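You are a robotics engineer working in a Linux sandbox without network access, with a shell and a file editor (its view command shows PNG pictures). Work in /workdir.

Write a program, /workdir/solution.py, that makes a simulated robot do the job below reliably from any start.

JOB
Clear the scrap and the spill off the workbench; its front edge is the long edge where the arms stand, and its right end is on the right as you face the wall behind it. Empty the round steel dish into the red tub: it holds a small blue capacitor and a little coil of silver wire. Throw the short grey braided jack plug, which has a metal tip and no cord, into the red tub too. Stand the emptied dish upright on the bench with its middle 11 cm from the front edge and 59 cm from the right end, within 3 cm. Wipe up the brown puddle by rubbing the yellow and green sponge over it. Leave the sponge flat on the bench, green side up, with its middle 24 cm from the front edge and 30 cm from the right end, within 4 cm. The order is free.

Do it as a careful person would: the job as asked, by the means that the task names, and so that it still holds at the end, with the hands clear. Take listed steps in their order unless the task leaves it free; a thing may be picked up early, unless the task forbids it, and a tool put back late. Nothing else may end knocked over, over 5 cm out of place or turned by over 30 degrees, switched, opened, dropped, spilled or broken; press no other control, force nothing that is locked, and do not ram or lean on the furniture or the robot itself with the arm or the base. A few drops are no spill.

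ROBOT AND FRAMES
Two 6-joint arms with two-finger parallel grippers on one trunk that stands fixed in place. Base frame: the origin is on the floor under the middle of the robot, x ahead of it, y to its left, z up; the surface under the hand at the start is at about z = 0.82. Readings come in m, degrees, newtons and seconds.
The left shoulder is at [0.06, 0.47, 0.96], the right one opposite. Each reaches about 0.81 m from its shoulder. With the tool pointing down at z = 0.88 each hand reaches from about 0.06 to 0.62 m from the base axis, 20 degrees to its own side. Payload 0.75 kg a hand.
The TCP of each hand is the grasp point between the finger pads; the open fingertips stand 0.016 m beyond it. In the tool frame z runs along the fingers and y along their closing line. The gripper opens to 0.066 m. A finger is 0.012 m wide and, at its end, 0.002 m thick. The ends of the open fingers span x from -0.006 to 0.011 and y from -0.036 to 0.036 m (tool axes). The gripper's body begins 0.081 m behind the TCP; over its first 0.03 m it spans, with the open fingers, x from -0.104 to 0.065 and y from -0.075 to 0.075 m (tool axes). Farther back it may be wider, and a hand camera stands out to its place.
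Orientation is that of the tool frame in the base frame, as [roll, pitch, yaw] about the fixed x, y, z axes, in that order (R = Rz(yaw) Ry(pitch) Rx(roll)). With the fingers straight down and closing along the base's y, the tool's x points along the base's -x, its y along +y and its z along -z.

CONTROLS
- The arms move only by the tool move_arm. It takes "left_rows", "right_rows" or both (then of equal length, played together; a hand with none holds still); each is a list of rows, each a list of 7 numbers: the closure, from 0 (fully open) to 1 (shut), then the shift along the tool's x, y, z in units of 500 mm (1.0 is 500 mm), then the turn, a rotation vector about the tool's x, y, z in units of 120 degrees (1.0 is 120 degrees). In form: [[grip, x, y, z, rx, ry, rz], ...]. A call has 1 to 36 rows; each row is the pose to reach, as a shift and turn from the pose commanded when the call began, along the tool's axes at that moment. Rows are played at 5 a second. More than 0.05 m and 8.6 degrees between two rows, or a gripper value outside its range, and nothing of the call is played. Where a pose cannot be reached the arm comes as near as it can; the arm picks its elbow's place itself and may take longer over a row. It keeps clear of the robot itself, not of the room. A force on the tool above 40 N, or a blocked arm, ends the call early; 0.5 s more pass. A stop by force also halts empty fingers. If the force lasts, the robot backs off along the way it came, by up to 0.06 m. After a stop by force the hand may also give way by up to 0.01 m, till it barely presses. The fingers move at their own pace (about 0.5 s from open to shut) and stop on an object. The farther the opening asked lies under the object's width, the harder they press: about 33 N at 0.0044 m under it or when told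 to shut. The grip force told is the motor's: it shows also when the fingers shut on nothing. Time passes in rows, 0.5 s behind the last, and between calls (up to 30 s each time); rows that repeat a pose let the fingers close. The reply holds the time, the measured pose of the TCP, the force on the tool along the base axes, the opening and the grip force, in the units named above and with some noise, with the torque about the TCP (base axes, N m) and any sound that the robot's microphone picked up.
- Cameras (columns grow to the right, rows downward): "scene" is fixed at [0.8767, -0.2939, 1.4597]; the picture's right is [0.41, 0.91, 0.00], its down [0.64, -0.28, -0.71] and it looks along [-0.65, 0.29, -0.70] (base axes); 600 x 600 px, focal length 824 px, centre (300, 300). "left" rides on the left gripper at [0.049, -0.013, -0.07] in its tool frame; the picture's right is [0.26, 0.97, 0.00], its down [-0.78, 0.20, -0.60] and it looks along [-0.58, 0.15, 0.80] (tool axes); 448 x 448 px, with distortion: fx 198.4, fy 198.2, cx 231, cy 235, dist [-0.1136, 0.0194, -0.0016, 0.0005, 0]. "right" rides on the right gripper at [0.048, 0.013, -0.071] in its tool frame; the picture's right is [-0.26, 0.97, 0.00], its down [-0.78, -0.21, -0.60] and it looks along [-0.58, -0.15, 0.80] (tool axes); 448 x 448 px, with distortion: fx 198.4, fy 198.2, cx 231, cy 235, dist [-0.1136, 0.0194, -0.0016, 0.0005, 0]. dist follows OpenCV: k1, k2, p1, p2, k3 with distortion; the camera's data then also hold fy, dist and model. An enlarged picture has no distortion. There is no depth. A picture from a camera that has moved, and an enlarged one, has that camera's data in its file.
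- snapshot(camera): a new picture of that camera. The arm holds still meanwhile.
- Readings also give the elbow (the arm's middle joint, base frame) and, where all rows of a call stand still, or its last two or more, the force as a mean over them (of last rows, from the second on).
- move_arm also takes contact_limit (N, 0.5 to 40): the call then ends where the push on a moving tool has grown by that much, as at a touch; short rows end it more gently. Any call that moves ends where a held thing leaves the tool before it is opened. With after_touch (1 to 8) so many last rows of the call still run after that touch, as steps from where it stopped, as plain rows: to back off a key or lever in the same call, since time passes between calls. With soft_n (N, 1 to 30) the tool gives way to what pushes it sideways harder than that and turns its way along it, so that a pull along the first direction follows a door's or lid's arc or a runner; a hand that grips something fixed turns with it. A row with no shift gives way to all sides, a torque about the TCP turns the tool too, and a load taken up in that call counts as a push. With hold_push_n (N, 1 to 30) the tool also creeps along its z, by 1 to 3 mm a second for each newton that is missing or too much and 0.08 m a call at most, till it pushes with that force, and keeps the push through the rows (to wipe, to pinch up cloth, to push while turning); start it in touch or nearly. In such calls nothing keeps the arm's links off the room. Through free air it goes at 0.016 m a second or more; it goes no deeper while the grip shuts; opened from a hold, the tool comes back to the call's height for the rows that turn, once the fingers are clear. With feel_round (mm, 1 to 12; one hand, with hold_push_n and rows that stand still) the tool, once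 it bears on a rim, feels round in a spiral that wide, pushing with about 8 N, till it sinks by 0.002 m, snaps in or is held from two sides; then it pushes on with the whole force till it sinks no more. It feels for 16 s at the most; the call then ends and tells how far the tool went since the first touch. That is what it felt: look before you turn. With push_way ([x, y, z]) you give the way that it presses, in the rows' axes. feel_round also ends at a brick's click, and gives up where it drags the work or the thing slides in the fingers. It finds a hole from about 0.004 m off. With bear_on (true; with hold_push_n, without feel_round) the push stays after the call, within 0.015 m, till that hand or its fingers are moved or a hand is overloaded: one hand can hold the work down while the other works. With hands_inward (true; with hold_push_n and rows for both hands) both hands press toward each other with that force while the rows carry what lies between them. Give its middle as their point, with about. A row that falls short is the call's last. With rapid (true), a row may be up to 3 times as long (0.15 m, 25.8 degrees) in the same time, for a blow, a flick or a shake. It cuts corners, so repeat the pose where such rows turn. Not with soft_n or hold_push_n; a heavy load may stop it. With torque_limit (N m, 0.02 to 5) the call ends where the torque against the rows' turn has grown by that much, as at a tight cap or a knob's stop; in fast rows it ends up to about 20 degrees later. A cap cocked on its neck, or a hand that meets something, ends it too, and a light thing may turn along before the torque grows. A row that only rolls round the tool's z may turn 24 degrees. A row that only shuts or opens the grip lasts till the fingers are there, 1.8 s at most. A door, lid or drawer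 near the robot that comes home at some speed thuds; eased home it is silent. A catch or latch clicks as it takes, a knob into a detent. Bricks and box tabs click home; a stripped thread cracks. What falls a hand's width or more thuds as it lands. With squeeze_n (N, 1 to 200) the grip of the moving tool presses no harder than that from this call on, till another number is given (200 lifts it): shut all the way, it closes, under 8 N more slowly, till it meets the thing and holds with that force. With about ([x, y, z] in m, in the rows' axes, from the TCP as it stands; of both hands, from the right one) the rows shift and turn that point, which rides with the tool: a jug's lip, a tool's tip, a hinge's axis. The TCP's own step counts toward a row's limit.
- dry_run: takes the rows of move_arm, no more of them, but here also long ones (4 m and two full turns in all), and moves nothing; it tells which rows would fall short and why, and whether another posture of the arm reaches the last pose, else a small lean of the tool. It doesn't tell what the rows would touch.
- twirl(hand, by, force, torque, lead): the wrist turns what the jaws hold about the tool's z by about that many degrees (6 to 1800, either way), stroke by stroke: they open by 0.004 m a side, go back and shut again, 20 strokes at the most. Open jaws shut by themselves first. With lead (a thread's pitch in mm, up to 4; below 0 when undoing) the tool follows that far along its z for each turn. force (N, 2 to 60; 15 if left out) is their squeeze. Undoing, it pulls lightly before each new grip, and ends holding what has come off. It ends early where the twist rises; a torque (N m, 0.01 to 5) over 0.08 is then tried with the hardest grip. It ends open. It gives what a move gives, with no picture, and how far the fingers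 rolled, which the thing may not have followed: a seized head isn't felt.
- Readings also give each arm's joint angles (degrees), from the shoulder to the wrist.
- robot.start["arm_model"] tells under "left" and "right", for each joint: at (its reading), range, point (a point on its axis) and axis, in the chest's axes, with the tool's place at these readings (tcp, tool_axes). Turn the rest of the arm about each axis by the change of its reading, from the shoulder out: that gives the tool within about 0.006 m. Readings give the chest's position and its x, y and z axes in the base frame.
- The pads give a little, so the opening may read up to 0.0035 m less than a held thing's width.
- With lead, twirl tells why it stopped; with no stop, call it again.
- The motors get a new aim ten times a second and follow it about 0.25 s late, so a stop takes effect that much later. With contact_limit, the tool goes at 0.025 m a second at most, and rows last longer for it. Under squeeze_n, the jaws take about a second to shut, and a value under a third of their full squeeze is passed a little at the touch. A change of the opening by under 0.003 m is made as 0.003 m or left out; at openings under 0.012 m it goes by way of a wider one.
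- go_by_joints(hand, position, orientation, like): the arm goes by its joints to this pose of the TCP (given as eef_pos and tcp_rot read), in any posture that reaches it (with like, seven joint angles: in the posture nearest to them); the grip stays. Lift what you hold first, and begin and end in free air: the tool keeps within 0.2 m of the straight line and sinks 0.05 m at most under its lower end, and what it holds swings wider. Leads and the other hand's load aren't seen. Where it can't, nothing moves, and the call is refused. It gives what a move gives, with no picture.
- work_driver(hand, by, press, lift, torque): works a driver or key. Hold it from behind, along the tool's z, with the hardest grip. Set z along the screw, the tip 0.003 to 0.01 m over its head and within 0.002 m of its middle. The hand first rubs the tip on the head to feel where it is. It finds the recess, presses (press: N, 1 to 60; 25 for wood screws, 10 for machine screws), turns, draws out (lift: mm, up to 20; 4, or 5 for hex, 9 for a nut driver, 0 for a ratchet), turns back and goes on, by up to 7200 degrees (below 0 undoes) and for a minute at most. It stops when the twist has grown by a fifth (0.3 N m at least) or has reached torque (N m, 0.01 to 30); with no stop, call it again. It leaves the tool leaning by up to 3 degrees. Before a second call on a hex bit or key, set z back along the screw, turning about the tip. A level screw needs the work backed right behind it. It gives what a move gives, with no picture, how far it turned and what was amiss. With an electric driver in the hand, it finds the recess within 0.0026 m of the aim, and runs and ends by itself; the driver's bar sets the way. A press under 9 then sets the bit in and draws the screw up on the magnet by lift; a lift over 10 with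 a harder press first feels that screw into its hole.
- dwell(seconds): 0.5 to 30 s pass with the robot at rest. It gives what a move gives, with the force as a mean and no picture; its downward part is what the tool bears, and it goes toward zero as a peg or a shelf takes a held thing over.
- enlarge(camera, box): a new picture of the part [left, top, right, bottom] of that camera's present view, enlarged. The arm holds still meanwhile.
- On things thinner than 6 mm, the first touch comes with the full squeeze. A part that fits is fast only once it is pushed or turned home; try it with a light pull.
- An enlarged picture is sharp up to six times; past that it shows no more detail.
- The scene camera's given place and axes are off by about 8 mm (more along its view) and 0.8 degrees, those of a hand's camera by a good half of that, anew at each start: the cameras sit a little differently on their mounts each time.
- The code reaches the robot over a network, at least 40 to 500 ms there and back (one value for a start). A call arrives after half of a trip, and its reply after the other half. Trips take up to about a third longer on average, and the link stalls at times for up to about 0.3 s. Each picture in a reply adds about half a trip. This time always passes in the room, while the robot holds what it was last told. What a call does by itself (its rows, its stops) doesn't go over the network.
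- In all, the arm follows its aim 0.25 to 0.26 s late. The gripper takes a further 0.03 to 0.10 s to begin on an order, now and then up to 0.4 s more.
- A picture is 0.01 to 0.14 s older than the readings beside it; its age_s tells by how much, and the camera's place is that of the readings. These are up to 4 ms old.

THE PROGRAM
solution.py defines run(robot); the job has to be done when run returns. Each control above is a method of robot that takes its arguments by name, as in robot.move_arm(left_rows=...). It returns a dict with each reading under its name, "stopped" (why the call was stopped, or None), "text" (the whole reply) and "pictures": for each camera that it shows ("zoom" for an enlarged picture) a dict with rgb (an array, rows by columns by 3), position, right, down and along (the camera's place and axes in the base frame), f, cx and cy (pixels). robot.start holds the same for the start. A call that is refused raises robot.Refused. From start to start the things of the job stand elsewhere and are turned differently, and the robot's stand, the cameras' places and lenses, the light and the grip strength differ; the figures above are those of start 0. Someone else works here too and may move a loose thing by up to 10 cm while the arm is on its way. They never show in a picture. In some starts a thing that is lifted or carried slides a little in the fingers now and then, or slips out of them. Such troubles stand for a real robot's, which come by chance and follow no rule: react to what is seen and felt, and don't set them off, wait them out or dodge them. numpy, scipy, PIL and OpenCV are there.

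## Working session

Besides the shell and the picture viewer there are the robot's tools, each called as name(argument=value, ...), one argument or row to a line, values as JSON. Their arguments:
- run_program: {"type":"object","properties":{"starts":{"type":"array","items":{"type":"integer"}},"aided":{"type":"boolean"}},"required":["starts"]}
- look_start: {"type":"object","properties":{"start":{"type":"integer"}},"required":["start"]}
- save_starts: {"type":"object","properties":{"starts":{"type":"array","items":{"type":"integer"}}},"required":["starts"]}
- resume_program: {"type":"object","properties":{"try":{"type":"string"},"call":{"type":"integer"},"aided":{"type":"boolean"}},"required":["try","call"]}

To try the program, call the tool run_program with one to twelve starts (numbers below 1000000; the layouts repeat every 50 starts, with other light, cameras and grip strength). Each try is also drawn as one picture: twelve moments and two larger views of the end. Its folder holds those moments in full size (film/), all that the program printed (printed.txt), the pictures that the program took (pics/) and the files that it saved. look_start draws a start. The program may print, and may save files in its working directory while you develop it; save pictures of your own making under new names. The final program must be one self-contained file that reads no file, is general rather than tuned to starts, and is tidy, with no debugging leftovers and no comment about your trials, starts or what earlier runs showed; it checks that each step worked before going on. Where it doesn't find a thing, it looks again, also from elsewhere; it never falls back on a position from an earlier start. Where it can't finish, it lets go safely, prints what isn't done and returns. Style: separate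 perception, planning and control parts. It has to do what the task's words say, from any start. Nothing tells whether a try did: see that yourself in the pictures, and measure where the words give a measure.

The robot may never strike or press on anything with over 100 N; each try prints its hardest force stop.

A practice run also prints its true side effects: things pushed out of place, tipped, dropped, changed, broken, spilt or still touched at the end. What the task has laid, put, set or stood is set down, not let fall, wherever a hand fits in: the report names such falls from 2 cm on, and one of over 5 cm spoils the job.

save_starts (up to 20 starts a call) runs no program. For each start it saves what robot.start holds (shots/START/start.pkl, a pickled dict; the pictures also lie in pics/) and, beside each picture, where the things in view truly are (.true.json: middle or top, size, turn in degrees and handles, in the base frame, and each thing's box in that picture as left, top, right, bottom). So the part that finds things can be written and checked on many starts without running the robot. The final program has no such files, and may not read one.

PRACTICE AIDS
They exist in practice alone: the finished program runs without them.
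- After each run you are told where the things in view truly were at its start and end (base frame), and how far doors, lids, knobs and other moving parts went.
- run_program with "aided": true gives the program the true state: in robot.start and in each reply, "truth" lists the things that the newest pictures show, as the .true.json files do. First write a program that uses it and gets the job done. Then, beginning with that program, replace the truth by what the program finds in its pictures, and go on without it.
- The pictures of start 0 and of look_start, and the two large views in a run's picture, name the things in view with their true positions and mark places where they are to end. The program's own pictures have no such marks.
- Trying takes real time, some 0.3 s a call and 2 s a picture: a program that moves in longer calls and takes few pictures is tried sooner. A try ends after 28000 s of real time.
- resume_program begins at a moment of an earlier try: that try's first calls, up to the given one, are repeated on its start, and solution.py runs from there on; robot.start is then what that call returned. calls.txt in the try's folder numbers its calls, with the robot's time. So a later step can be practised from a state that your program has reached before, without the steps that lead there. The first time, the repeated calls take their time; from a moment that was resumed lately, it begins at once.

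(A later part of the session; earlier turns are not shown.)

```bash
cd /workdir; cat src/15_things.py
```

```text
# ---------------------------------------------------------------- perception: the things

def search_grid(near, radius, step=0.001):
    return Grid(*WORK_AREA, step) if near is None else Grid.around(near, radius, step)


def long_way(xy):
    """The heading along which places spread most."""
    return bearing(np.linalg.eigh(np.cov(xy.T))[1][:, 1])


def likeliest(ranked, near, radius):
    """The things of the pairs (doubt, thing) that lie within the radius, the least doubtful first."""
    things = [thing for _, thing in sorted(ranked, key=lambda pair: pair[0])]
    return [thing for thing in things if near is None or distance(thing.xy, near) < radius]


def beyond_outline(view, thing, points):
    """How far points on the plane of a thing's top lie outside the thing's outline."""
    shape, eye = thing.shape, view.pose.p
    angles = np.arange(0, 360, 1.5)
    normals = heading(thing.yaw + angles)
    halves = np.array([shape.length, shape.width]) / 2 - shape.corner
    top = normals @ thing.xy + np.abs(heading(angles)) @ halves + shape.corner
    shrink = (eye[2] - BENCH_Z - shape.height) / (eye[2] - BENCH_Z - 0.0015)
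    foot = normals @ eye[:2] + shrink * (top - normals @ eye[:2])
    return (points[:, :2] @ normals.T - np.maximum(top, foot)).max(1)


def find_prisms(view, shape, body, top, near, radius):
    """The prisms whose outline fits a blob of the mask body and whose top shows the mask top, the best first."""
    grid = search_grid(near, radius + 0.11)
    seen, body, top, black = view.plan(grid, shape.height, body, top, view.black)
    open_view = grown(seen & ~grown(grown(black > 0.5, -6), 8), -1)
    ranked = []
    for blob in blobs(grown(grown(seen & (blur(body, 0.8) > 0.5), 3), -3), 0.3e6 * shape.length * shape.width)[:4]:
        contours = cv2.findContours(blob.astype(np.uint8), cv2.RETR_EXTERNAL, cv2.CHAIN_APPROX_NONE)[0]
        cells = max(contours, key=len)[::2, 0, ::-1]
        points = grid.place(cells[open_view[tuple(cells.T)]])
        if len(points) < 40:
            continue
        middle = grid.place(np.argwhere(blob).mean(0))
        sharpness = max(0.001, view.pixel_size(at_height(middle)))

        def misfit(x):
            return np.r_[beyond_outline(view, Thing(shape, x[:2], x[2]), points) - x[3], 2 * x[3]]

        lean = (middle - view.pose.p[:2]) * shape.height / (view.pose.p[2] - BENCH_Z - shape.height)
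        fits = [least_squares(misfit, [*(middle + lean / 2), yaw, 0], x_scale=[0.001, 0.001, 1, 0.001], loss="cauchy",
                              f_scale=1.5 * sharpness, max_nfev=25, bounds=([-9, -9, -900, -0.003], [9, 9, 900, 0.003]))
                for yaw in range(0, 90 if shape.length == shape.width else 180, 22)]
        fit = min(fits, key=lambda fit: fit.cost)
        thing = Thing(shape, fit.x[:2], fit.x[2] % 180)
        on_outline = np.abs(fit.fun) < 0.0008 + sharpness
        face = (thing.outside(grid.points()) < -0.003) & open_view
        score = on_outline.sum() * 2 * grid.step / (shape.length + shape.width)
        if face.sum() > 500 and top[face].mean() > 0.88 and on_outline.mean() > 0.6 and score > 0.6:
            ranked.append((-score, thing))
    return likeliest(ranked, near, radius)


def find_tubs(view, near=None, radius=0.15):
    red = view.colour("red")
    return find_prisms(view, TUB, red, red | view.black, near, radius)


def find_sponges(view, near=None, radius=0.15):
    """Sponges that lie green side up."""
    return find_prisms(view, SPONGE, view.colour("yellow to green"), view.colour("green"), near, radius)


def rim_strength(view, light, dish_poses):
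    """For each pose of the dish's foot, how sharp an edge runs along its rim, and the share of the rim in view."""
    spokes = np.c_[heading(np.arange(0, 360, 4.0)), np.zeros(90)]
    rings = np.array([spokes * (DISH.corner + gap) + DISH.height * UP for gap in (-0.0013, 0, 0.0013)])
    uv = view.project(np.array([pose @ rings for pose in dish_poses]))
    inner, middle, outer = np.moveaxis(sample(light, uv), 1, 0)
    shown = view.shows(uv[:, 1])
    edge = np.tanh((np.abs(inner - middle) + np.abs(outer - middle)) / 0.5) * shown
    return edge.sum(1) / np.maximum(shown.sum(1), 30), shown.mean(1)


def find_dishes(view, near=None, radius=0.15):
    """The likeliest upright dish, if any, by its round rim about a smooth, colourless inside."""
    grid = search_grid(near, radius + 0.05)
    seen, light, chroma, black = view.plan(grid, DISH.height, view.light, view.chroma, view.black)
    usable = grown(seen, -2)
    dx, dy = np.gradient(blur(light, 0.9))
    slope = (dx + 1j * dy) ** 2
    edge = slope / (np.abs(slope) + 0.03 ** 2) * usable
    size = int(DISH.corner / grid.step) + 4
    offsets = np.add.outer(np.arange(-size, size + 1), 1j * np.arange(-size, size + 1))
    ring = np.exp(-0.5 * ((np.abs(offsets) - DISH.corner / grid.step) / 1.2) ** 2)
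    radial = ring / ring.sum() * np.exp(2j * np.angle(offsets))
    inside = np.abs(offsets) < DISH.corner / grid.step - 3

    def gather(image, kernel):
        return cv2.filter2D(np.float32(image), -1, np.float32(kernel), borderType=cv2.BORDER_CONSTANT)

    shown = gather(usable, ring / ring.sum())
    score = (gather(edge.real, radial.real) + gather(edge.imag, radial.imag)) / np.maximum(shown, 0.6)
    unlike_steel = gather(usable & ((chroma > 0.2) | (black > 0.5)), inside / inside.sum())
    gleam = gather(usable & (blur(light, 1.5) > 0.15), inside / inside.sum()) / np.maximum(shown, 0.4)
    score *= (unlike_steel < 0.3) & (gleam > 0.07) & (gleam < 0.8) & (shown > 0.4)
    if near is not None:
        score *= np.linalg.norm(grid.points()[..., :2] - near, axis=-1) < radius
    if score.max() < 0.27:
        return []
    xy = grid.place(np.unravel_index(score.argmax(), score.shape))
    trials = xy + np.moveaxis(np.mgrid[-6:7, -6:7], 0, -1).reshape(-1, 2) * 0.0003
    strength = rim_strength(view, view.light, [Thing(DISH, trial).pose for trial in trials])[0]
    return [Thing(DISH, trials[strength.argmax()])]


# How a dish that is held by its wall usually gives way, and how much that varies: a shift (outward, along
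# the wall, upward) and a turn about these axes.
USUAL_SAG = np.array([0, 0, -0.001, 0, -9, 0])
SAG_SPREAD = np.array([0.0015, 0.0001, 0.004, 9, 8, 5])


def sagged(grip, sag=USUAL_SAG):
    """The tool's pose in the dish's frame once the dish has given way about the pinched part of its wall."""
    wall = Pose(np.r_[DISH.corner * heading(bearing(grip.p)), 0.022], turn(UP, bearing(grip.p)))
    return wall @ Pose(sag[..., :3], turn(sag[..., 3:], 1.0)).inverse() @ wall.inverse() @ grip


def find_held_dish(view, tool, grip):
    """The tool's true pose in the frame of the dish that it took with this grip, or None if no rim shows."""
    down, right = np.gradient(blur(view.light, 0.7))
    slope = (right + 1j * down) ** 2
    edge = slope / (np.abs(slope) + 0.06 ** 2) * ~view.fingers
    rim = np.c_[DISH.corner * heading(np.arange(0, 360, 4.0)), np.full(90, DISH.height)]
    random = np.random.default_rng(0)
    sags = USUAL_SAG + 1.3 * SAG_SPREAD * random.normal(size=(3000, 6))
    for sigma, scatter in ((3, 0.35), (2, 0.25), (1.5, 0.15), (1, 0.1), (0.7, 0.05), (0.7, 0)):
        dishes = tool @ sagged(grip, sags).inverse()
        uv = view.project(dishes @ rim)
        tangent = (np.roll(uv, 1, -2) - np.roll(uv, -1, -2)) @ (1, 1j)
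        along = sample(blur(edge.real, sigma), uv) + 1j * sample(blur(edge.imag, sigma), uv)
        over_rim = ((view.pose.p - dishes.p) * dishes.R[..., 2]).sum(-1) - DISH.height
        score = -(along * np.conj(tangent / np.abs(tangent)) ** 2).real.mean(-1) * np.clip(over_rim / 0.01, 0, 1)
        score = score * (1 + sigma / 4) - 0.003 * (((sags - USUAL_SAG) / SAG_SPREAD) ** 2).sum(1)
        best = sags[np.argsort(-score)[:60]]
        sags = np.r_[best, np.repeat(best, 16, axis=0) + scatter * SAG_SPREAD * random.normal(size=(960, 6))]
    return sagged(grip, best[0]) if score.max() > 0.24 else None


def strays(view, grid, height):
    """Small things that lie alone on the bench, as (Thing with its measured size, contrast, chroma)."""
    seen, light, chroma, black = view.plan(grid, height, view.light, view.chroma, view.black)
    per_mm = 0.001 / grid.step
    large = blobs(grown((chroma > 0.2) | (black > 0.5), -int(2 * per_mm)), 350 * per_mm ** 2)
    usable = seen & ~grown(np.any(large, axis=0), int(4 * per_mm)) if large else seen
    ground = masked_blur(light, usable, 5 * per_mm)
    detail = blur(np.abs(blur(light, 0.7 * per_mm) - blur(light, 2 * per_mm)), 3 * per_mm)
    speckled = detail > 0.5 * np.median(detail[usable]) if usable.any() else usable
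    for _ in range(2):
        oddness = np.sqrt(blur((blur(light, 0.5 * per_mm) - ground) ** 2 * usable, 1.3 * per_mm))
        usual = np.median(oddness[usable]) if usable.any() else 1.0
        odd = usable & (oddness > 0.045 + 1.7 * usual)
        ground = masked_blur(light, usable & ~grown(odd, int(per_mm)), 6 * per_mm)
    found = []
    for blob in blobs(grown(grown(odd, int(2 * per_mm)), -int(2 * per_mm)), 50 * per_mm ** 2):
        cells = np.argwhere(blob)
        if len(cells) > 1100 * per_mm ** 2:
            continue
        points = grid.place(cells)
        weights = np.minimum(oddness[blob], 0.3)
        axes = np.linalg.eigh(np.cov(points.T, aweights=weights))[1].T[::-1]
        low, high = np.percentile(points @ axes.T, [1, 99], axis=0)
        middle = [(low[0] + high[0]) / 2, np.average(points @ axes[1], weights=weights)] @ axes
        thing = Thing(Shape(*(high - low), 0.0, 2 * height), middle, bearing(axes[0]))
        margin = 12 * int(per_mm)
        window = tuple(slice(max(a - margin, 0), b + margin) for a, b in zip(cells.min(0), cells.max(0)))
        around = grown(blob[window], 7 * int(per_mm)) & ~grown(blob[window], 2 * int(per_mm))
        if (usable & ~odd & speckled & (np.abs(ground) < 0.55))[window][around].mean() > 0.72:
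            found.append((thing, oddness[blob].mean(), np.median(chroma[blob])))
    return found


def find_plugs(view, near=None, radius=0.15):
    """Grey things of the plug's size that lie alone on the bench, the likeliest first."""
    fine = near is not None and view.pixel_size(at_height(near)) < 0.0008
    ranked = []
    for thing, oddness, chroma in strays(view, search_grid(near, radius + 0.04, 0.0005 if fine else 0.001), PLUG.height / 2):
        length, width = thing.shape.length, thing.shape.width
        if 0.026 < length < 0.054 and 0.007 < width < 0.024 and length > 1.9 * width and chroma < 0.2:
            ranked.append((abs(length - PLUG.length) - 0.05 * min(oddness, 0.3), Thing(PLUG, thing.xy, thing.yaw)))
    return likeliest(ranked, near, radius)


def find_capacitors(view, near=None, radius=0.15, floor=0.0):
    """Blue things of the capacitor's size that lie at this height over the bench."""
    grid = search_grid(near, radius + 0.02)
    seen, blue = view.plan(grid, floor + CAPACITOR.height / 2, view.colour("blue"))
    ranked = []
    for blob in blobs(grown(grown(seen & (blue > 0.5), 2), -2), 70):
        points = grid.place(np.argwhere(blob))
        if len(points) < 700:
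            ranked.append((abs(len(points) - 250), Thing(CAPACITOR, points.mean(0), long_way(points))))
    return likeliest(ranked, near, radius)


def find_coils(view, near=None, radius=0.15):
    return []


def find_puddle(view):
    """The places that the puddle covers, or None. Glints on it are filled in."""
    grid = Grid(*WORK_AREA)
    seen, brown = view.plan(grid, 0.0, view.colour("brown") & (view.light < -0.15))
    for blob in blobs(grown(grown(grown(seen & (brown > 0.5), -1), 6), -5), 700):
        hull = np.zeros(grid.shape, np.uint8)
        cv2.fillConvexPoly(hull, cv2.convexHull(np.argwhere(blob)[:, ::-1].astype(np.int32)), 1)
        if grown(hull, -14).any():
            return grid.place(np.argwhere(hull[::2, ::2]) * 2)
    return None


def find_stains(view, spill, room):
    """The places round a wiped spill that are still brown."""
    grid = Grid(spill.min(0) - 0.02, spill.max(0) + 0.02)
    for thing in room.things:
        view = view.hidden_by(thing.pose @ hull_points(thing.shape))
    seen, brown = view.plan(grid, 0.0, view.colour("brown") & (view.light < -0.15))
    return grid.place(np.argwhere(grown(grown(seen & (brown > 0.5), -1), 1)))


def tub_contents(view, tub):
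    """The scrap that a close view from above shows in the tub. The coil is the grey that the other two don't explain."""
    grid = Grid.around(tub.xy, 0.075, 0.0005)
    points, cells_a_mm2 = grid.points(0.006), 4
    seen, chroma, blue = view.plan(grid, 0.006, view.chroma, view.colour("blue"))
    eye = view.pose.p
    opening = tub.outside(eye + (points - eye) * (eye[2] - BENCH_Z - TUB.height) / (eye[2] - points[..., 2:])) < -0.005
    inside = opening & grown(seen, -3)
    if inside.sum() < opening.sum() / 3:
        return set()
    grey, blue = inside & (chroma < 0.55 * np.median(chroma[inside])), inside & (blue > 0.5)
    solid = grown(grown(grown(grey & ~grown(blue, 6), 1), -6), 5)
    contents = set()
    for name, mask, least, length, width in (("capacitor", blue, 50, 0.056, 0.018), ("plug", solid, 135, 0.068, 0.011)):
        for blob in blobs(mask, least * cells_a_mm2)[:1]:
            contents.add(name)
            xy = points[blob][:, :2]
            with_pins = Thing(Shape(length, width, 0, 0), xy.mean(0), long_way(xy)).outside(points) < 0
            grey &= ~with_pins | (solid & ~blob)
    if np.sum(blobs(grey, 3 * cells_a_mm2)) > 14 * cells_a_mm2 and ("plug" in contents or inside.sum() > 0.95 * opening.sum()):
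        contents.add("coil")
    return contents
```

```bash
cd /workdir; cat src/20_plan.py
```

```text
# ---------------------------------------------------------------- planning: reach and clearance

def excess(value, easy, limit):
    """Zero up to easy, one at limit, and prohibitive beyond it."""
    share = np.maximum((value - easy) / (limit - easy), 0)
    return np.where(share > 1, 100 + share, share ** 2)


FEASIBLE = 100  # plans that cost less break no limit


def cheapest(options):
    """The best of some plans, each of which begins with its cost."""
    return min(options, key=lambda option: option[0])


class Arm:
    """One arm's geometry, and how its true tool pose lies against the readings."""

    def __init__(self, model, chest, camera):
        points = np.array(model["point"]) + chest
        self.camera = camera  # in the tool frame
        self.shoulder = points[1]
        self.upper, self.fore = distance(points[1], points[3]), distance(points[3], points[5])
        self.hand = distance(points[5], np.add(model["tcp"], chest))
        self.offset, self.twist = np.zeros(3), np.eye(3)

    def true(self, read):
        return Pose(read.p + self.offset, self.twist @ read.R)

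    def as_read(self, true):
        return Pose(true.p - self.offset, self.twist.T @ true.R)

    def outward(self, xy):
        """The heading from the shoulder to a place."""
        return bearing(np.asarray(xy)[..., :2] - self.shoulder[:2])

    def joints(self, read):
        """The angles at waist, shoulder and elbow and the wrist's swivel, bend and roll for poses as read."""
        wrist = read.p - self.hand * read.R[..., 2]
        out, up = np.linalg.norm(wrist[..., :2] - self.shoulder[:2], axis=-1), wrist[..., 2] - self.shoulder[2]
        elbow = np.arccos(np.clip((out ** 2 + up ** 2 - self.upper ** 2 - self.fore ** 2) / (2 * self.upper * self.fore), -1, 1))
        lean = np.arctan2(out, up) - np.arctan2(self.fore * np.sin(elbow), self.upper + self.fore * np.cos(elbow))
        waist = self.outward(wrist)
        m = np.swapaxes(turn(UP, waist) @ turn(Y_AXIS, np.degrees(lean + elbow)), -1, -2) @ read.R
        rest = [lean, elbow, np.arctan2(m[..., 1, 2], m[..., 0, 2]), np.arccos(np.clip(m[..., 2, 2], -1, 1)),
                np.arctan2(m[..., 2, 1], -m[..., 2, 0])]
        return np.stack([waist, *np.degrees(rest)], -1)

    def forearm(self, joints):
        """The forearm's pose at the wrist, its z pointing away from the elbow."""
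        waist, lean, elbow = np.moveaxis(joints[..., :3], -1, 0)
        upper, fore = (turn(UP, waist) @ turn(Y_AXIS, angle) for angle in (lean, lean + elbow))
        return Pose(self.shoulder + self.upper * upper[..., 2] + self.fore * fore[..., 2], fore)

    def tool(self, joints):
        swivel, bend, roll = np.moveaxis(joints[..., 3:], -1, 0)
        forearm = self.forearm(joints)
        orientation = forearm.R @ turn(UP, swivel) @ turn(Y_AXIS, bend) @ turn(UP, roll)
        return Pose(forearm.p + self.hand * orientation[..., 2], orientation)

    def links(self, poses):
        """Points along the forearm."""
        return self.forearm(self.joints(self.as_read(poses))) @ np.outer([0, -0.08, -0.16], UP)

    def strain(self, poses):
        """The cost of poses by how near they bring the joints to their ends."""
        _, lean, elbow, swivel, bend, roll = np.moveaxis(self.joints(self.as_read(poses)), -1, 0)
        return (excess(-elbow, -52, -20) + excess(elbow, 130, 145) + excess(lean, 62, 77)
                + excess(-bend, -38, -16) + excess(bend, 105, 121)
                + excess(np.abs(swivel), 90, 160) + excess(np.abs(roll), 90, 165))


def tool_orientation(yaw, tilt=0.0, lean_heading=None):
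    """Fingers down, closing across the heading yaw, then tilted so that they point towards lean_heading (or yaw)."""
    axis = at_height(heading((yaw if lean_heading is None else lean_heading) - 90.0), -BENCH_Z)
    return turn(axis, tilt) @ turn(UP, yaw) @ FINGERS_DOWN


def finger_points(opening):
    """Points on the fingers' hull in the tool frame, from the tips up."""
    back = np.array([0, 0.008, 0.016, 0.026, 0.038, 0.052, 0.07])
    return np.array([(x, side * (opening / 2 + y), FINGERTIP - 0.001 - b) for b in back for side in (-1, 1)
                     for x in (-0.005 - 0.3 * b, 0.006 + 0.22 * b) for y in (0, 0.002 + 0.48 * b)])


def box_points(xs, ys, zs):
    return [(x, y, z) for x in xs for y in ys for z in zs]


# The fingers' rail, the housing behind it, the camera in front of it, and the wrist.
BODY_POINTS = np.array(box_points((-0.035, 0.035), (-0.075, -0.037, 0, 0.037, 0.075), (-0.081, -0.111))
                       + box_points((-0.104, -0.07), (-0.025, 0.025), (-0.088, -0.135))
                       + box_points((0.065,), (-0.03, 0, 0.03), (-0.06, -0.111))
                       + [(0.04 * c, 0.04 * s, -0.17) for c, s in heading(np.arange(0, 360, 60))])
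FOREARM_RADIUS = 0.045
PLATFORM_FRONT, PLATFORM_TOP = 0.19, 0.90
CRUISE_Z = BENCH_Z + TUB.height + FINGERTIP + 0.025  # an empty hand passes over the tub wherever that may be


def hull_points(shape):
    """Points round the foot and the top of a shape, in its own frame."""
    spokes = heading(np.arange(15, 360, 30.0))
    ring = np.sign(spokes) * (np.array([shape.length, shape.width]) / 2 - shape.corner) + shape.corner * spokes
    ring = np.r_[ring, (ring + np.roll(ring, 1, axis=0)) / 2]
    return np.concatenate([np.c_[ring, np.full(len(ring), z)] for z in (0, shape.height)])


class Room:
    """What stands in the way."""

    def __init__(self, things):
        self.things = [thing for thing in things if thing is not None]

    def plus(self, *things):
        return Room([*self.things, *things])

    def gap(self, points):
        """The least distance of each set of points from the things and from the robot's own platform."""
        gaps = [np.maximum(points[..., 0] - PLATFORM_FRONT, points[..., 2] - PLATFORM_TOP)]
        gaps += [np.maximum(thing.outside(points), points[..., 2] - BENCH_Z - thing.shape.height) for thing in self.things]
        return np.min(gaps, axis=0).min(-1)

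    def cost(self, arm, poses, opening, load=None, touched=(), margin=0.0):
        """The cost of tool poses by reach and clearance.

        Fingers and load may come near the things in touched; the hand's body keeps an added margin from all things.
        """
        whole = self.plus(*touched)
        body, links = poses @ BODY_POINTS, arm.links(poses)
        body_gap = np.minimum(whole.gap(body) - margin, body[..., 2].min(-1) - BENCH_Z)
        link_gap = np.minimum(whole.gap(links), links[..., 2].min(-1) - BENCH_Z) - FOREARM_RADIUS
        low_points = finger_points(opening) if load is None else np.r_[finger_points(opening), load]
        return (arm.strain(poses) + excess(-body_gap, -0.03, -0.004) + excess(-link_gap, -0.05, -0.01)
                + excess(-self.gap(poses @ low_points), -0.018, -0.002))


def arm_yaw(arm, pose):
    """The tool's yaw, counted so that the way from one value to another stays within the wrist's range."""
    outward = arm.outward(pose.p)
    return outward + wrapped(bearing(pose.R[:, 1]) - 90 - outward)


def route(arm, room, start, goal, opening, load=None):
    """The cost and the poses of a path of the form up, across, down. A load stays as low as it can.

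    Where the straight way is out of reach, the path bows toward the shoulder.
    """
    swing = arm_yaw(arm, goal) - arm_yaw(arm, start)
    unswung = Pose(goal.p, turn(UP, -swing) @ goal.R)
    shares = np.linspace(0, 1, 3 + int(max(distance(start.p, goal.p) / 0.015, abs(swing) / 8)))
    across = Pose.stack([start.toward(unswung, share) for share in shares])
    across = Pose(across.p, turn(UP, swing * shares) @ across.R)
    inward = at_height(-heading(arm.outward(across.p)) * np.sin(np.pi * shares)[:, None], -BENCH_Z)
    lowest, options = min(start.p[2], goal.p[2]), []
    for least, bow in product(np.arange(0, 0.15, 0.01) + (max(lowest, CRUISE_Z) if load is None else lowest), (0, 0.03, 0.07)):
        path = across.shifted(np.maximum(least - across.p[:, 2:], 0) * UP + bow * inward)
        cost = room.cost(arm, path, opening, load)[1:].max() + 4 * (least - BENCH_Z) + 6 * bow
        options.append((cost, [path[k] for k in range(len(shares))] + [goal]))
    return cheapest(options)


# ---------------------------------------------------------------- planning: the steps

class Grasp(NamedTuple):
    """A way of taking a thing. Poses are the tool's, in the thing's frame."""
    cost: float
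    hand: str
    opening: float
    stages: list  # on the way on to the thing; the first two are for looking at it
    grip: Pose  # once the fingers have closed


def with_tips_at(xy, height, orientation, opening):
    """The tool pose with the middle of its fingertips over xy and their lowest corner at this height."""
    tips = finger_points(opening)[:8] @ orientation.T
    return Pose(at_height(xy, height - tips[:, 2].min()) - FINGERTIP * orientation[:, 2] * (1, 1, 0), orientation)


def plan_view(arms, room, xy, height):
    """A tool pose whose camera sees a place from this height and about straight above; as (cost, hand, pose)."""
    options, rim = [], at_height(xy + 0.05 * heading(np.arange(0, 360, 15)))
    for (hand, arm), swing, tilt, short in product(arms.items(), range(-160, 161, 20), range(0, 51, 10), (0, 0.02, 0.035)):
        outward = arm.outward(xy)
        orientation = tool_orientation(outward + swing, tilt, outward)
        pose = Pose(at_height(xy - short * heading(outward), height) - orientation @ arm.camera.p, orientation)
        rays = pose.inverse() @ rim - arm.camera.p
        off_axis = np.degrees(np.arccos(rays @ arm.camera.R[:, 2] / np.linalg.norm(rays, axis=1)))
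        x, y, _ = (arm.camera.p + rays * (FINGERTIP - arm.camera.p[2]) / rays[:, 2:]).T
        hidden = np.mean((off_axis > 46) | ((np.abs(y) > FULL_OPENING / 2 - 0.003) & (x < 0.011)))
        options.append((room.cost(arm, pose, FULL_OPENING) + 6 * hidden + 15 * short + abs(swing) / 400, hand, pose))
    return cheapest(options)


def plan_pinch(arms, room, thing):
    """The best grasp across the width of a small thing."""
    grasps, opening = [], max(thing.shape.width + 0.019, 0.026)
    for (hand, arm), yaw in product(arms.items(), (thing.yaw, thing.yaw + 180)):
        leans = [(tilt, yaw) for tilt in (0, 12, -12, 24, -24, 36)] + list(product((8, 16), (yaw + 90, yaw - 90)))
        for tilt, lean_heading in leans:
            pose = with_tips_at(thing.xy, 0.0, tool_orientation(yaw, tilt, lean_heading), opening)
            poses = [pose.raised(height) for height in (0.065, 0.035, 0.012, 0)]
            cost = room.cost(arm, Pose.stack(poses), opening, touched=[thing]).max()
            cost += abs(tilt) / 30 if lean_heading == yaw else tilt / 8
            stages = [thing.pose.inverse() @ pose for pose in poses]
            grasps.append(Grasp(cost, hand, opening, stages, stages[-1]))
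    return cheapest(grasps)


DROP_OPENING = 0.022


def plan_drop(arm, room, tub, load):
    """The cost, and the tool's poses over the tub and in it, for letting go of a small thing with the points load."""
    options, outward = [], arm.outward(tub.xy)
    points = np.r_[finger_points(DROP_OPENING), load]
    for tilt, swing, height in product(range(0, 41, 10), (0, -30, 30), (0.02, 0.028, 0.036, 0.046)):
        place = tub.xy + heading(outward) * np.tan(np.radians(tilt)) * (TUB.height - height) / 2
        pose = with_tips_at(place, height, tool_orientation(outward + swing, tilt, outward), DROP_OPENING)
        pose = pose.raised(max(BENCH_Z + 0.012 - (pose @ points)[:, 2].min(), 0))
        placed = pose @ points
        free = np.maximum(-tub.outside(placed) - 0.003, placed[:, 2] - BENCH_Z - TUB.height).min()
        poses = [pose.raised(BENCH_Z + TUB.height + 0.02 - placed[:, 2].min()), pose]
        cost = room.cost(arm, Pose.stack(poses), DROP_OPENING, touched=[tub]).max()
        options.append((cost + excess(-free, -0.016, -0.006) + 25 * height + tilt / 60, poses))
    return cheapest(options)


DISH_OPENING = 0.022
DISH_HOVER = 0.05
POUR_TILTS = np.arange(0, 131, 10)
POUR_YAWS = np.arange(-140, 141, 10)


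def rim_grip(tilt, side):
    """The tool's pose in the dish's frame for a grip on its wall; the fingers point along x, tilted from upright."""
    tip_height = 0.011
    middle = 0.55 * (DISH.height - tip_height) * np.tan(np.radians(tilt))
    return with_tips_at((middle, side * (DISH.corner - 0.002)), tip_height, tool_orientation(0.0, tilt), 0.0).raised(-BENCH_Z)


def plan_dish_stand(arm, room, xy, grip, capacitor=None):
    """The dish's yaw that best suits taking or leaving it at a place with this grip; as (cost, Thing)."""
    yaws = np.arange(0, 360, 7.5)
    dish = Thing(DISH, np.asarray(xy))
    poses = Pose(np.tile(at_height(xy), (len(yaws), 1)), turn(UP, yaws)) @ grip
    costs = np.max([room.cost(arm, poses.raised(height), DISH_OPENING, touched=[dish]) for height in (0, DISH_HOVER)], axis=0)
    costs += np.abs(wrapped(bearing(poses.R[..., 1]) - 90 - arm.outward(xy))) / 300
    if capacitor is not None:
        gap = capacitor.outside(poses @ finger_points(DISH_OPENING)[:16]).min(-1)
        costs += np.clip(1 - gap / 0.008, 0, 1.5)
    return costs.min(), replace(dish, yaw=yaws[costs.argmin()])


def plan_pour(arm, room, tub, grip):
    """The cost and the tool's poses for tipping the held dish over the tub, from level to past upright.

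    For each part of the rim that could serve as the lip, the dish's yaw along the way is found by dynamic programming.
    """
    load = grip.inverse() @ hull_points(DISH)[::2]
    tilts = POUR_TILTS[:, None] + 0.0 * POUR_YAWS
    yaws = arm.outward(tub.xy) + POUR_YAWS + 0.0 * tilts
    apart = np.abs(np.subtract.outer(POUR_YAWS, POUR_YAWS))
    options = []
    for lip_angle in bearing(grip.p) + np.arange(80, 281, 20):
        lip = np.r_[DISH.corner * heading(lip_angle), DISH.height]
        orientations = turn(UP, yaws) @ turn(np.r_[heading(lip_angle + 90), 0], tilts)
        lips = at_height(tub.xy - 0.012 * heading(yaws + lip_angle), TUB.height + 0.016)
        lips[..., 2] += DISH.height * np.maximum(np.cos(np.radians(tilts)), 0) + np.maximum(0.008 - tilts / 5000, 0)
        tools = Pose(lips - orientations @ lip, orientations) @ grip
        lifts = np.maximum(BENCH_Z + 0.028 - (tools @ BODY_POINTS)[..., 2].min(-1), 0)
        tools = tools.shifted(lifts[..., None] * UP)
        costs = room.plus(tub).cost(arm, tools, 0.005, load, margin=0.018) + excess(lifts, 0, 0.045) * 4
        wrist = arm.joints(arm.as_read(tools))[..., 3:]
        total, ways = costs[0], []
        for k in range(1, len(POUR_TILTS)):
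            swing = np.abs(wrist[k, :, None] - wrist[k - 1, None, :]).max(-1)
            step = total + excess(apart, 0, 21) / (2 if POUR_TILTS[k] < 70 else 1) + excess(swing, 15, 45)
            ways.append(step.argmin(1))
            total = step.min(1) + costs[k]
        columns = [total.argmin()]
        for way in ways[::-1]:
            columns.insert(0, way[columns[0]])
        cost = total.min() if total.min() >= FEASIBLE else total.min() / 5
        options.append((cost, [tools[k, column] for k, column in enumerate(columns)]))
    return cheapest(options)


def plan_dish_grasp(arms, room, dish, capacitor, destination, tub=None):
    """The best grasp for bringing the dish to a place, by way of a pour into the tub if one is given."""
    options = []
    for (hand, arm), tilt, side in product(arms.items(), (20, 32, 42), (-1, 1)):
        grip = rim_grip(tilt, side)
        cost, turned = plan_dish_stand(arm, room.plus(tub), dish.xy, grip, capacitor)
        cost += plan_dish_stand(arm, room.plus(tub), destination, sagged(grip))[0] + tilt / 100
        stages = [dish.pose.inverse() @ turned.pose @ grip.raised(height) for height in (DISH_HOVER, 0.03, 0)]
        options.append((Grasp(cost, hand, DISH_OPENING, stages, stages[-1]), sagged(grip)))
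    best = None
    for grasp, grip in sorted(options, key=lambda option: option[0].cost):
        if best is not None and grasp.cost >= best.cost:
            break
        if tub is not None and grasp.cost < FEASIBLE:
            grasp = grasp._replace(cost=grasp.cost + plan_pour(arms[grasp.hand], room, tub, grip)[0])
        best = cheapest([grasp, best or grasp])
    return best


def clear_place(room, shape, goal, leeway):
    """The place within leeway of the goal that keeps a round thing clear of the others."""
    places = Grid.around(goal, leeway, 0.002).points().reshape(-1, 3)
    away = np.linalg.norm(places[:, :2] - goal, axis=1)
    gaps = room.gap(places[:, None] + hull_points(shape))
    best = np.argmax(np.where(away <= leeway, np.minimum(gaps, 0.018) - 0.3 * away, -1))
    if gaps[best] < 0.002:
        raise Failed("something stands in its place")
    return places[best, :2]


SPONGE_GRIP = 0.042
# The sponge is as wide as the open jaws. One finger goes down beside it and keeps nudging it while the other follows.
# For each stage: the roll, and how far the first fingertip is beside the sponge and over its top.
STRADDLE = [(18, 0.005, 0.035), (18, 0.005, 0.008), (18, 0.005, -0.009), (18, -0.002, -0.009),
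            (0, -0.006, -0.009), (0, -0.008, -0.02)]


def sponge_reach(arm, places, grip):
    """The strain of bringing the held sponge to all these places at the one yaw that suits them best."""
    sponges = Pose(at_height(places)[:, None], turn(UP, np.arange(0, 360, 15.0)))
    tools = sponges @ grip
    return arm.strain(Pose(tools.p, np.broadcast_to(tools.R, tools.p.shape + (3,)))).max(0).min()


def plan_straddle(arms, room, sponge, errands):
    """The best way of getting a finger down either side of the sponge; errands lists sets of places to reach with it."""
    grasps = []
    for (hand, arm), yaw, tilt, side in product(arms.items(), (0, 180), (0, 12, -12, 24, -24, 34, -34), (-1, 1)):
        level = tool_orientation(yaw, tilt)
        tip = np.array([0, side * np.sign(level[1, 1]) * FULL_OPENING / 2, FINGERTIP - 0.001])
        ahead = level[0, 2] * 0.012
        stages = []
        for roll, beside, over in STRADDLE:
            orientation = turn(X_AXIS, -side * roll) @ level
            place = np.array([ahead, side * (FULL_OPENING / 2 + beside), SPONGE.height + over])
            stages.append(Pose(place - orientation @ tip, orientation))
        cost = room.cost(arm, sponge.pose @ Pose.stack(stages), FULL_OPENING, touched=[sponge]).max() + abs(tilt) / 30
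        grip = Pose(stages[-1].p * (1, 0, 1), level)
        grasps.append(Grasp(cost + sum(sponge_reach(arm, places, grip) for places in errands), hand, FULL_OPENING, stages, grip))
    return cheapest(grasps)


def plan_wipe(arm, room, spill, grip):
    """The cost and the tool's poses for rubbing the held sponge to and fro over the places in spill, clear of the things."""
    edges = np.r_[finger_points(SPONGE_GRIP), grip.inverse() @ hull_points(SPONGE)]
    spill = spill[::len(spill) // 400 + 1]
    options = [(np.inf, None)]
    for yaw in np.arange(0, 360, 15):
        axes = heading(np.array([yaw, yaw + 90]))
        low, high = (spill @ axes.T).min(0), (spill @ axes.T).max(0)
        middle, half = (low + high) / 2, np.maximum((high - low) / 2 - (0.022, 0.0), (0, 0.022))
        if arm.strain(Thing(SPONGE, middle @ axes, yaw).pose @ grip) >= FEASIBLE:
            continue
        stroke = np.linspace(-half[1], half[1], int(half[1] / 0.003))
        lanes = np.linspace(-half[0], half[0], int(np.ceil(half[0] / 0.014)) + 1)
        wanted = (middle + [(lane, side) for lane in lanes for side in (*stroke, *stroke[::-1])]) @ axes
        places = Grid.around(middle @ axes, 0.1, 0.004).points().reshape(-1, 3)
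        tools = Pose(places, np.tile(turn(UP, yaw), (len(places), 1, 1))) @ grip
        usable = np.flatnonzero((room.gap(tools @ edges) > 0.009) & (arm.strain(tools) < FEASIBLE))
        if not len(usable):
            continue
        chosen = usable[np.linalg.norm(wanted[:, None] - places[usable, :2], axis=-1).argmin(1)]
        passes = (Thing(SPONGE, np.zeros(2), yaw).outside(spill[:, None] - places[chosen, :2]) < -0.006).sum(1)
        cost = room.cost(arm, tools[chosen], SPONGE_GRIP).max() + 60 * np.mean(np.maximum(1 - passes / 8, 0))
        cost += 100 * max(np.linalg.norm(np.diff(places[chosen], axis=0), axis=-1).max() - 0.03, 0)
        options.append((cost, [tools[k] for k in chosen[::2]]))
    return cheapest(options)


def plan_sponge_rest(arm, room, xy, grip):
    """The cost, the sponge at rest, and the shift that draws the open jaws off along its length, where they don't catch it."""
    options = []
    for yaw, way in product(np.arange(0, 360, 15), (-1, 1)):
        sponge = Thing(SPONGE, xy, yaw)
        pose, shift = sponge.pose @ grip, np.r_[way * 0.074 * heading(yaw), 0]
        poses = Pose.stack([pose, pose.shifted(shift / 2), pose.shifted(shift), pose.shifted(shift).raised(0.04)])
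        cost = room.cost(arm, poses, FULL_OPENING).max() + excess(-room.gap(sponge.pose @ hull_points(SPONGE)), -0.02, 0.0)
        options.append((cost + abs(wrapped(bearing(pose.R[:, 1]) - 90)) / 90 + 8 * shift[0], sponge, shift))
    return cheapest(options)
```

```bash
cd /workdir; cat src/30_control.py
```

```text
# ---------------------------------------------------------------- control

class Stopped(Failed):
    """A move ended early."""

    def __init__(self, reason):
        super().__init__(reason)
        row = re.search(r"row (\d+)", reason)
        self.rows_played = int(row[1]) - 1 if row else 0
        self.slip = "held thing" in reason


@dataclass(eq=False)
class Load:
    """A held thing: where it was taken, the grip it was taken with, and the grip as it is now."""
    name: str
    origin: Thing
    first_grip: Pose
    grip: Pose

    @property
    def points(self):
        return self.grip.inverse() @ hull_points(self.origin.shape)


class Hand:
    """Moves one tool along true poses, taking up the sag and the play that weight and friction give its joints."""
    PLAY = np.array([0.22, 1.15, 0.45, 0.2, 0.25, 0.15])
    SAG = np.array([0, 4.5, 0, 0, 0, 0])  # for each metre that the wrist stands out
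    ROWS_A_CALL = 22

    def __init__(self, robot, readings, name):
        self.robot, self.readings, self.name = robot, readings, name
        self.given_mount = self.read.inverse() @ View(readings["pictures"][name]).pose
        self.arm = Arm(readings["arm_model"][name], np.array(readings["chest position"]), self.given_mount)
        self.aim = self._holding_aim(self.arm.joints(self.read))  # the joint angles last commanded
        self.aimed_opening = FULL_OPENING
        self.load = None

    @property
    def read(self):
        orientation = Rotation.from_euler("xyz", self.readings[self.name + "_tcp_rot"], degrees=True).as_matrix()
        return Pose(np.array(self.readings[self.name + "_eef_pos"]), orientation)

    @property
    def pose(self):
        return self.arm.true(self.read)

    @property
    def opening(self):
        return self.readings[self.name + "_width"]

    @property
    def holds(self):
        return self.opening > 0.0012 and self.readings[self.name + "_gripper_force"] > 2.5

    def _holding_aim(self, joints):
        """The command that just bears the arm's weight at these joint angles."""
        return joints - self.SAG * distance(self.arm.forearm(joints).p[:2], self.arm.shoulder[:2])

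    def _send(self, steps):
        closure = float(np.clip(1 - self.aimed_opening / FULL_OPENING, 0, 1))
        rows = [[closure, *(step.p / 0.5).tolist(), *(turn_between(np.eye(3), step.R) / 120).tolist()] for step in steps]
        try:
            reply = self.robot.move_arm(**{self.name + "_rows": rows})
        except self.robot.Refused as refusal:
            raise Failed(f"the {self.name} arm refused a move: {refusal}") from refusal
        self.readings.update(reply)
        if reply["stopped"]:
            self.aim = self.arm.joints(self.read)
            raise Stopped(reply["stopped"])

    def _play(self, poses):
        """One call. Each joint's command leads it by its play, in the direction in which it is to go."""
        joints = self.arm.joints(self.read)
        lead = np.clip(wrapped(self.aim - self._holding_aim(joints)), -self.PLAY, self.PLAY)
        commanded, steps = self.arm.tool(self._holding_aim(joints) + lead).inverse(), []
        for goal in self.arm.joints(self.arm.as_read(Pose.stack(poses))):
            joints, lead = goal, np.clip(lead + 6 * wrapped(goal - joints), -self.PLAY, self.PLAY)
            steps.append(commanded @ self.arm.tool(self._holding_aim(joints) + lead))
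        self._send(steps)
        reached = self._holding_aim(self.arm.joints(self.read))
        driven = np.abs(lead) >= self.PLAY
        self.aim = reached + np.where(driven, lead, wrapped(self._holding_aim(joints) + lead - reached))

    def follow(self, path, step=0.02, swing=5.0):
        """Goes through the poses of a path, by at most this step and this swing in a row. Fails if the load is lost."""
        poses, slips = [self.pose], 0
        for goal in path:
            start = poses[-1]
            count = int(max(distance(start.p, goal.p) / step, np.linalg.norm(turn_between(start.R, goal.R)) / swing)) + 1
            poses += [start.toward(goal, (k + 1) / count) for k in range(count)]
        del poses[0]
        while poses:
            played = self.ROWS_A_CALL
            try:
                self._play(poses[:played])
            except Stopped as stop:
                played, slips = max(stop.rows_played - 1, 0), slips + 1
                if not stop.slip or slips > 12:
                    raise
                self.set_opening(self.aimed_opening)
            if self.load and not self.holds:
                raise Failed(f"the {self.load.name} is not in the fingers")
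            del poses[:played]

    def go(self, goal, step=0.008, tolerance=0.002, corrections=2):
        """Goes straight to a pose and corrects what is left of the way."""
        self.follow([goal], step)
        for _ in range(corrections):
            if distance(self.pose.p, goal.p) > tolerance:
                self.follow([goal], 0.005)

    def set_opening(self, opening):
        """Moves the fingers and waits for them. A soft thing that gives way can end the call early, so it is repeated."""
        self.aimed_opening = opening
        for _ in range(4):
            with suppress(Stopped):
                return self._send([Pose(np.zeros(3), np.eye(3))] * 5)


class Cameras:
    """Takes pictures and ties them to one map of the bench."""

    def __init__(self, robot):
        self.robot = robot
        self.map = None
        self.tints = {}
        self.scene_pose = View(robot.start["pictures"]["scene"]).pose
        self.latest = None  # the last whole view, and the hand that took it

    def _take(self, camera):
        view = View(self.robot.snapshot(camera=camera)["pictures"][camera], self.tints.get(camera))
        self.tints[camera] = view.tint
        return view

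    def scene(self):
        self.latest = self._take("scene").at(self.scene_pose), None
        return self.latest[0]

    def glance(self, hand):
        """The view from a hand at its pose as read, and the tool's pose as read."""
        view = self._take(hand.name)
        return view, view.pose @ hand.given_mount.inverse()

    def locate(self, hand, view, read, search):
        """Finds the true pose of a hand's view and learns from it how the arm's readings err. None if it can't."""
        mount = hand.arm.camera
        view.fingers = finger_mask(view, mount, hand.opening)
        located = self.map.locate(view.at(hand.arm.true(read) @ mount), search)
        if located is not None:
            true = located.pose @ mount.inverse()
            hand.arm.offset, hand.arm.twist = true.p - read.p, true.R @ read.R.T
        return located

    def look(self, hand):
        """The view from a hand at its true pose, or failing that at the pose last learnt."""
        view, read = self.glance(hand)
        located = self.locate(hand, view, read, 22) or self.locate(hand, view, read, 60)
        self.latest = located or view.at(hand.arm.true(read) @ hand.arm.camera), hand
        return self.latest[0]

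    def tool_in_latest(self):
        """The true pose of the tool that took the latest view."""
        view, hand = self.latest
        return view.pose @ hand.arm.camera.inverse()

    def zoom(self, point, radius):
        """An enlarged picture of what lies round a point in the latest view."""
        view, hand = self.latest
        camera, size = hand.name if hand else "scene", view.rgb.shape[0]
        side = int(np.clip(2 * radius * view.focal[0] / distance(point, view.pose.p), size / 6, size))
        left, top = np.clip(np.round(view.project(point) - side / 2), 0, size - side).astype(int).tolist()
        picture = self.robot.enlarge(camera=camera, box=[left, top, left + side, top + side])["pictures"]["zoom"]
        close = View(picture, view.tint).at(view.pose)
        if hand:
            close.fingers = finger_mask(close, hand.arm.camera, hand.opening)
        return close
```

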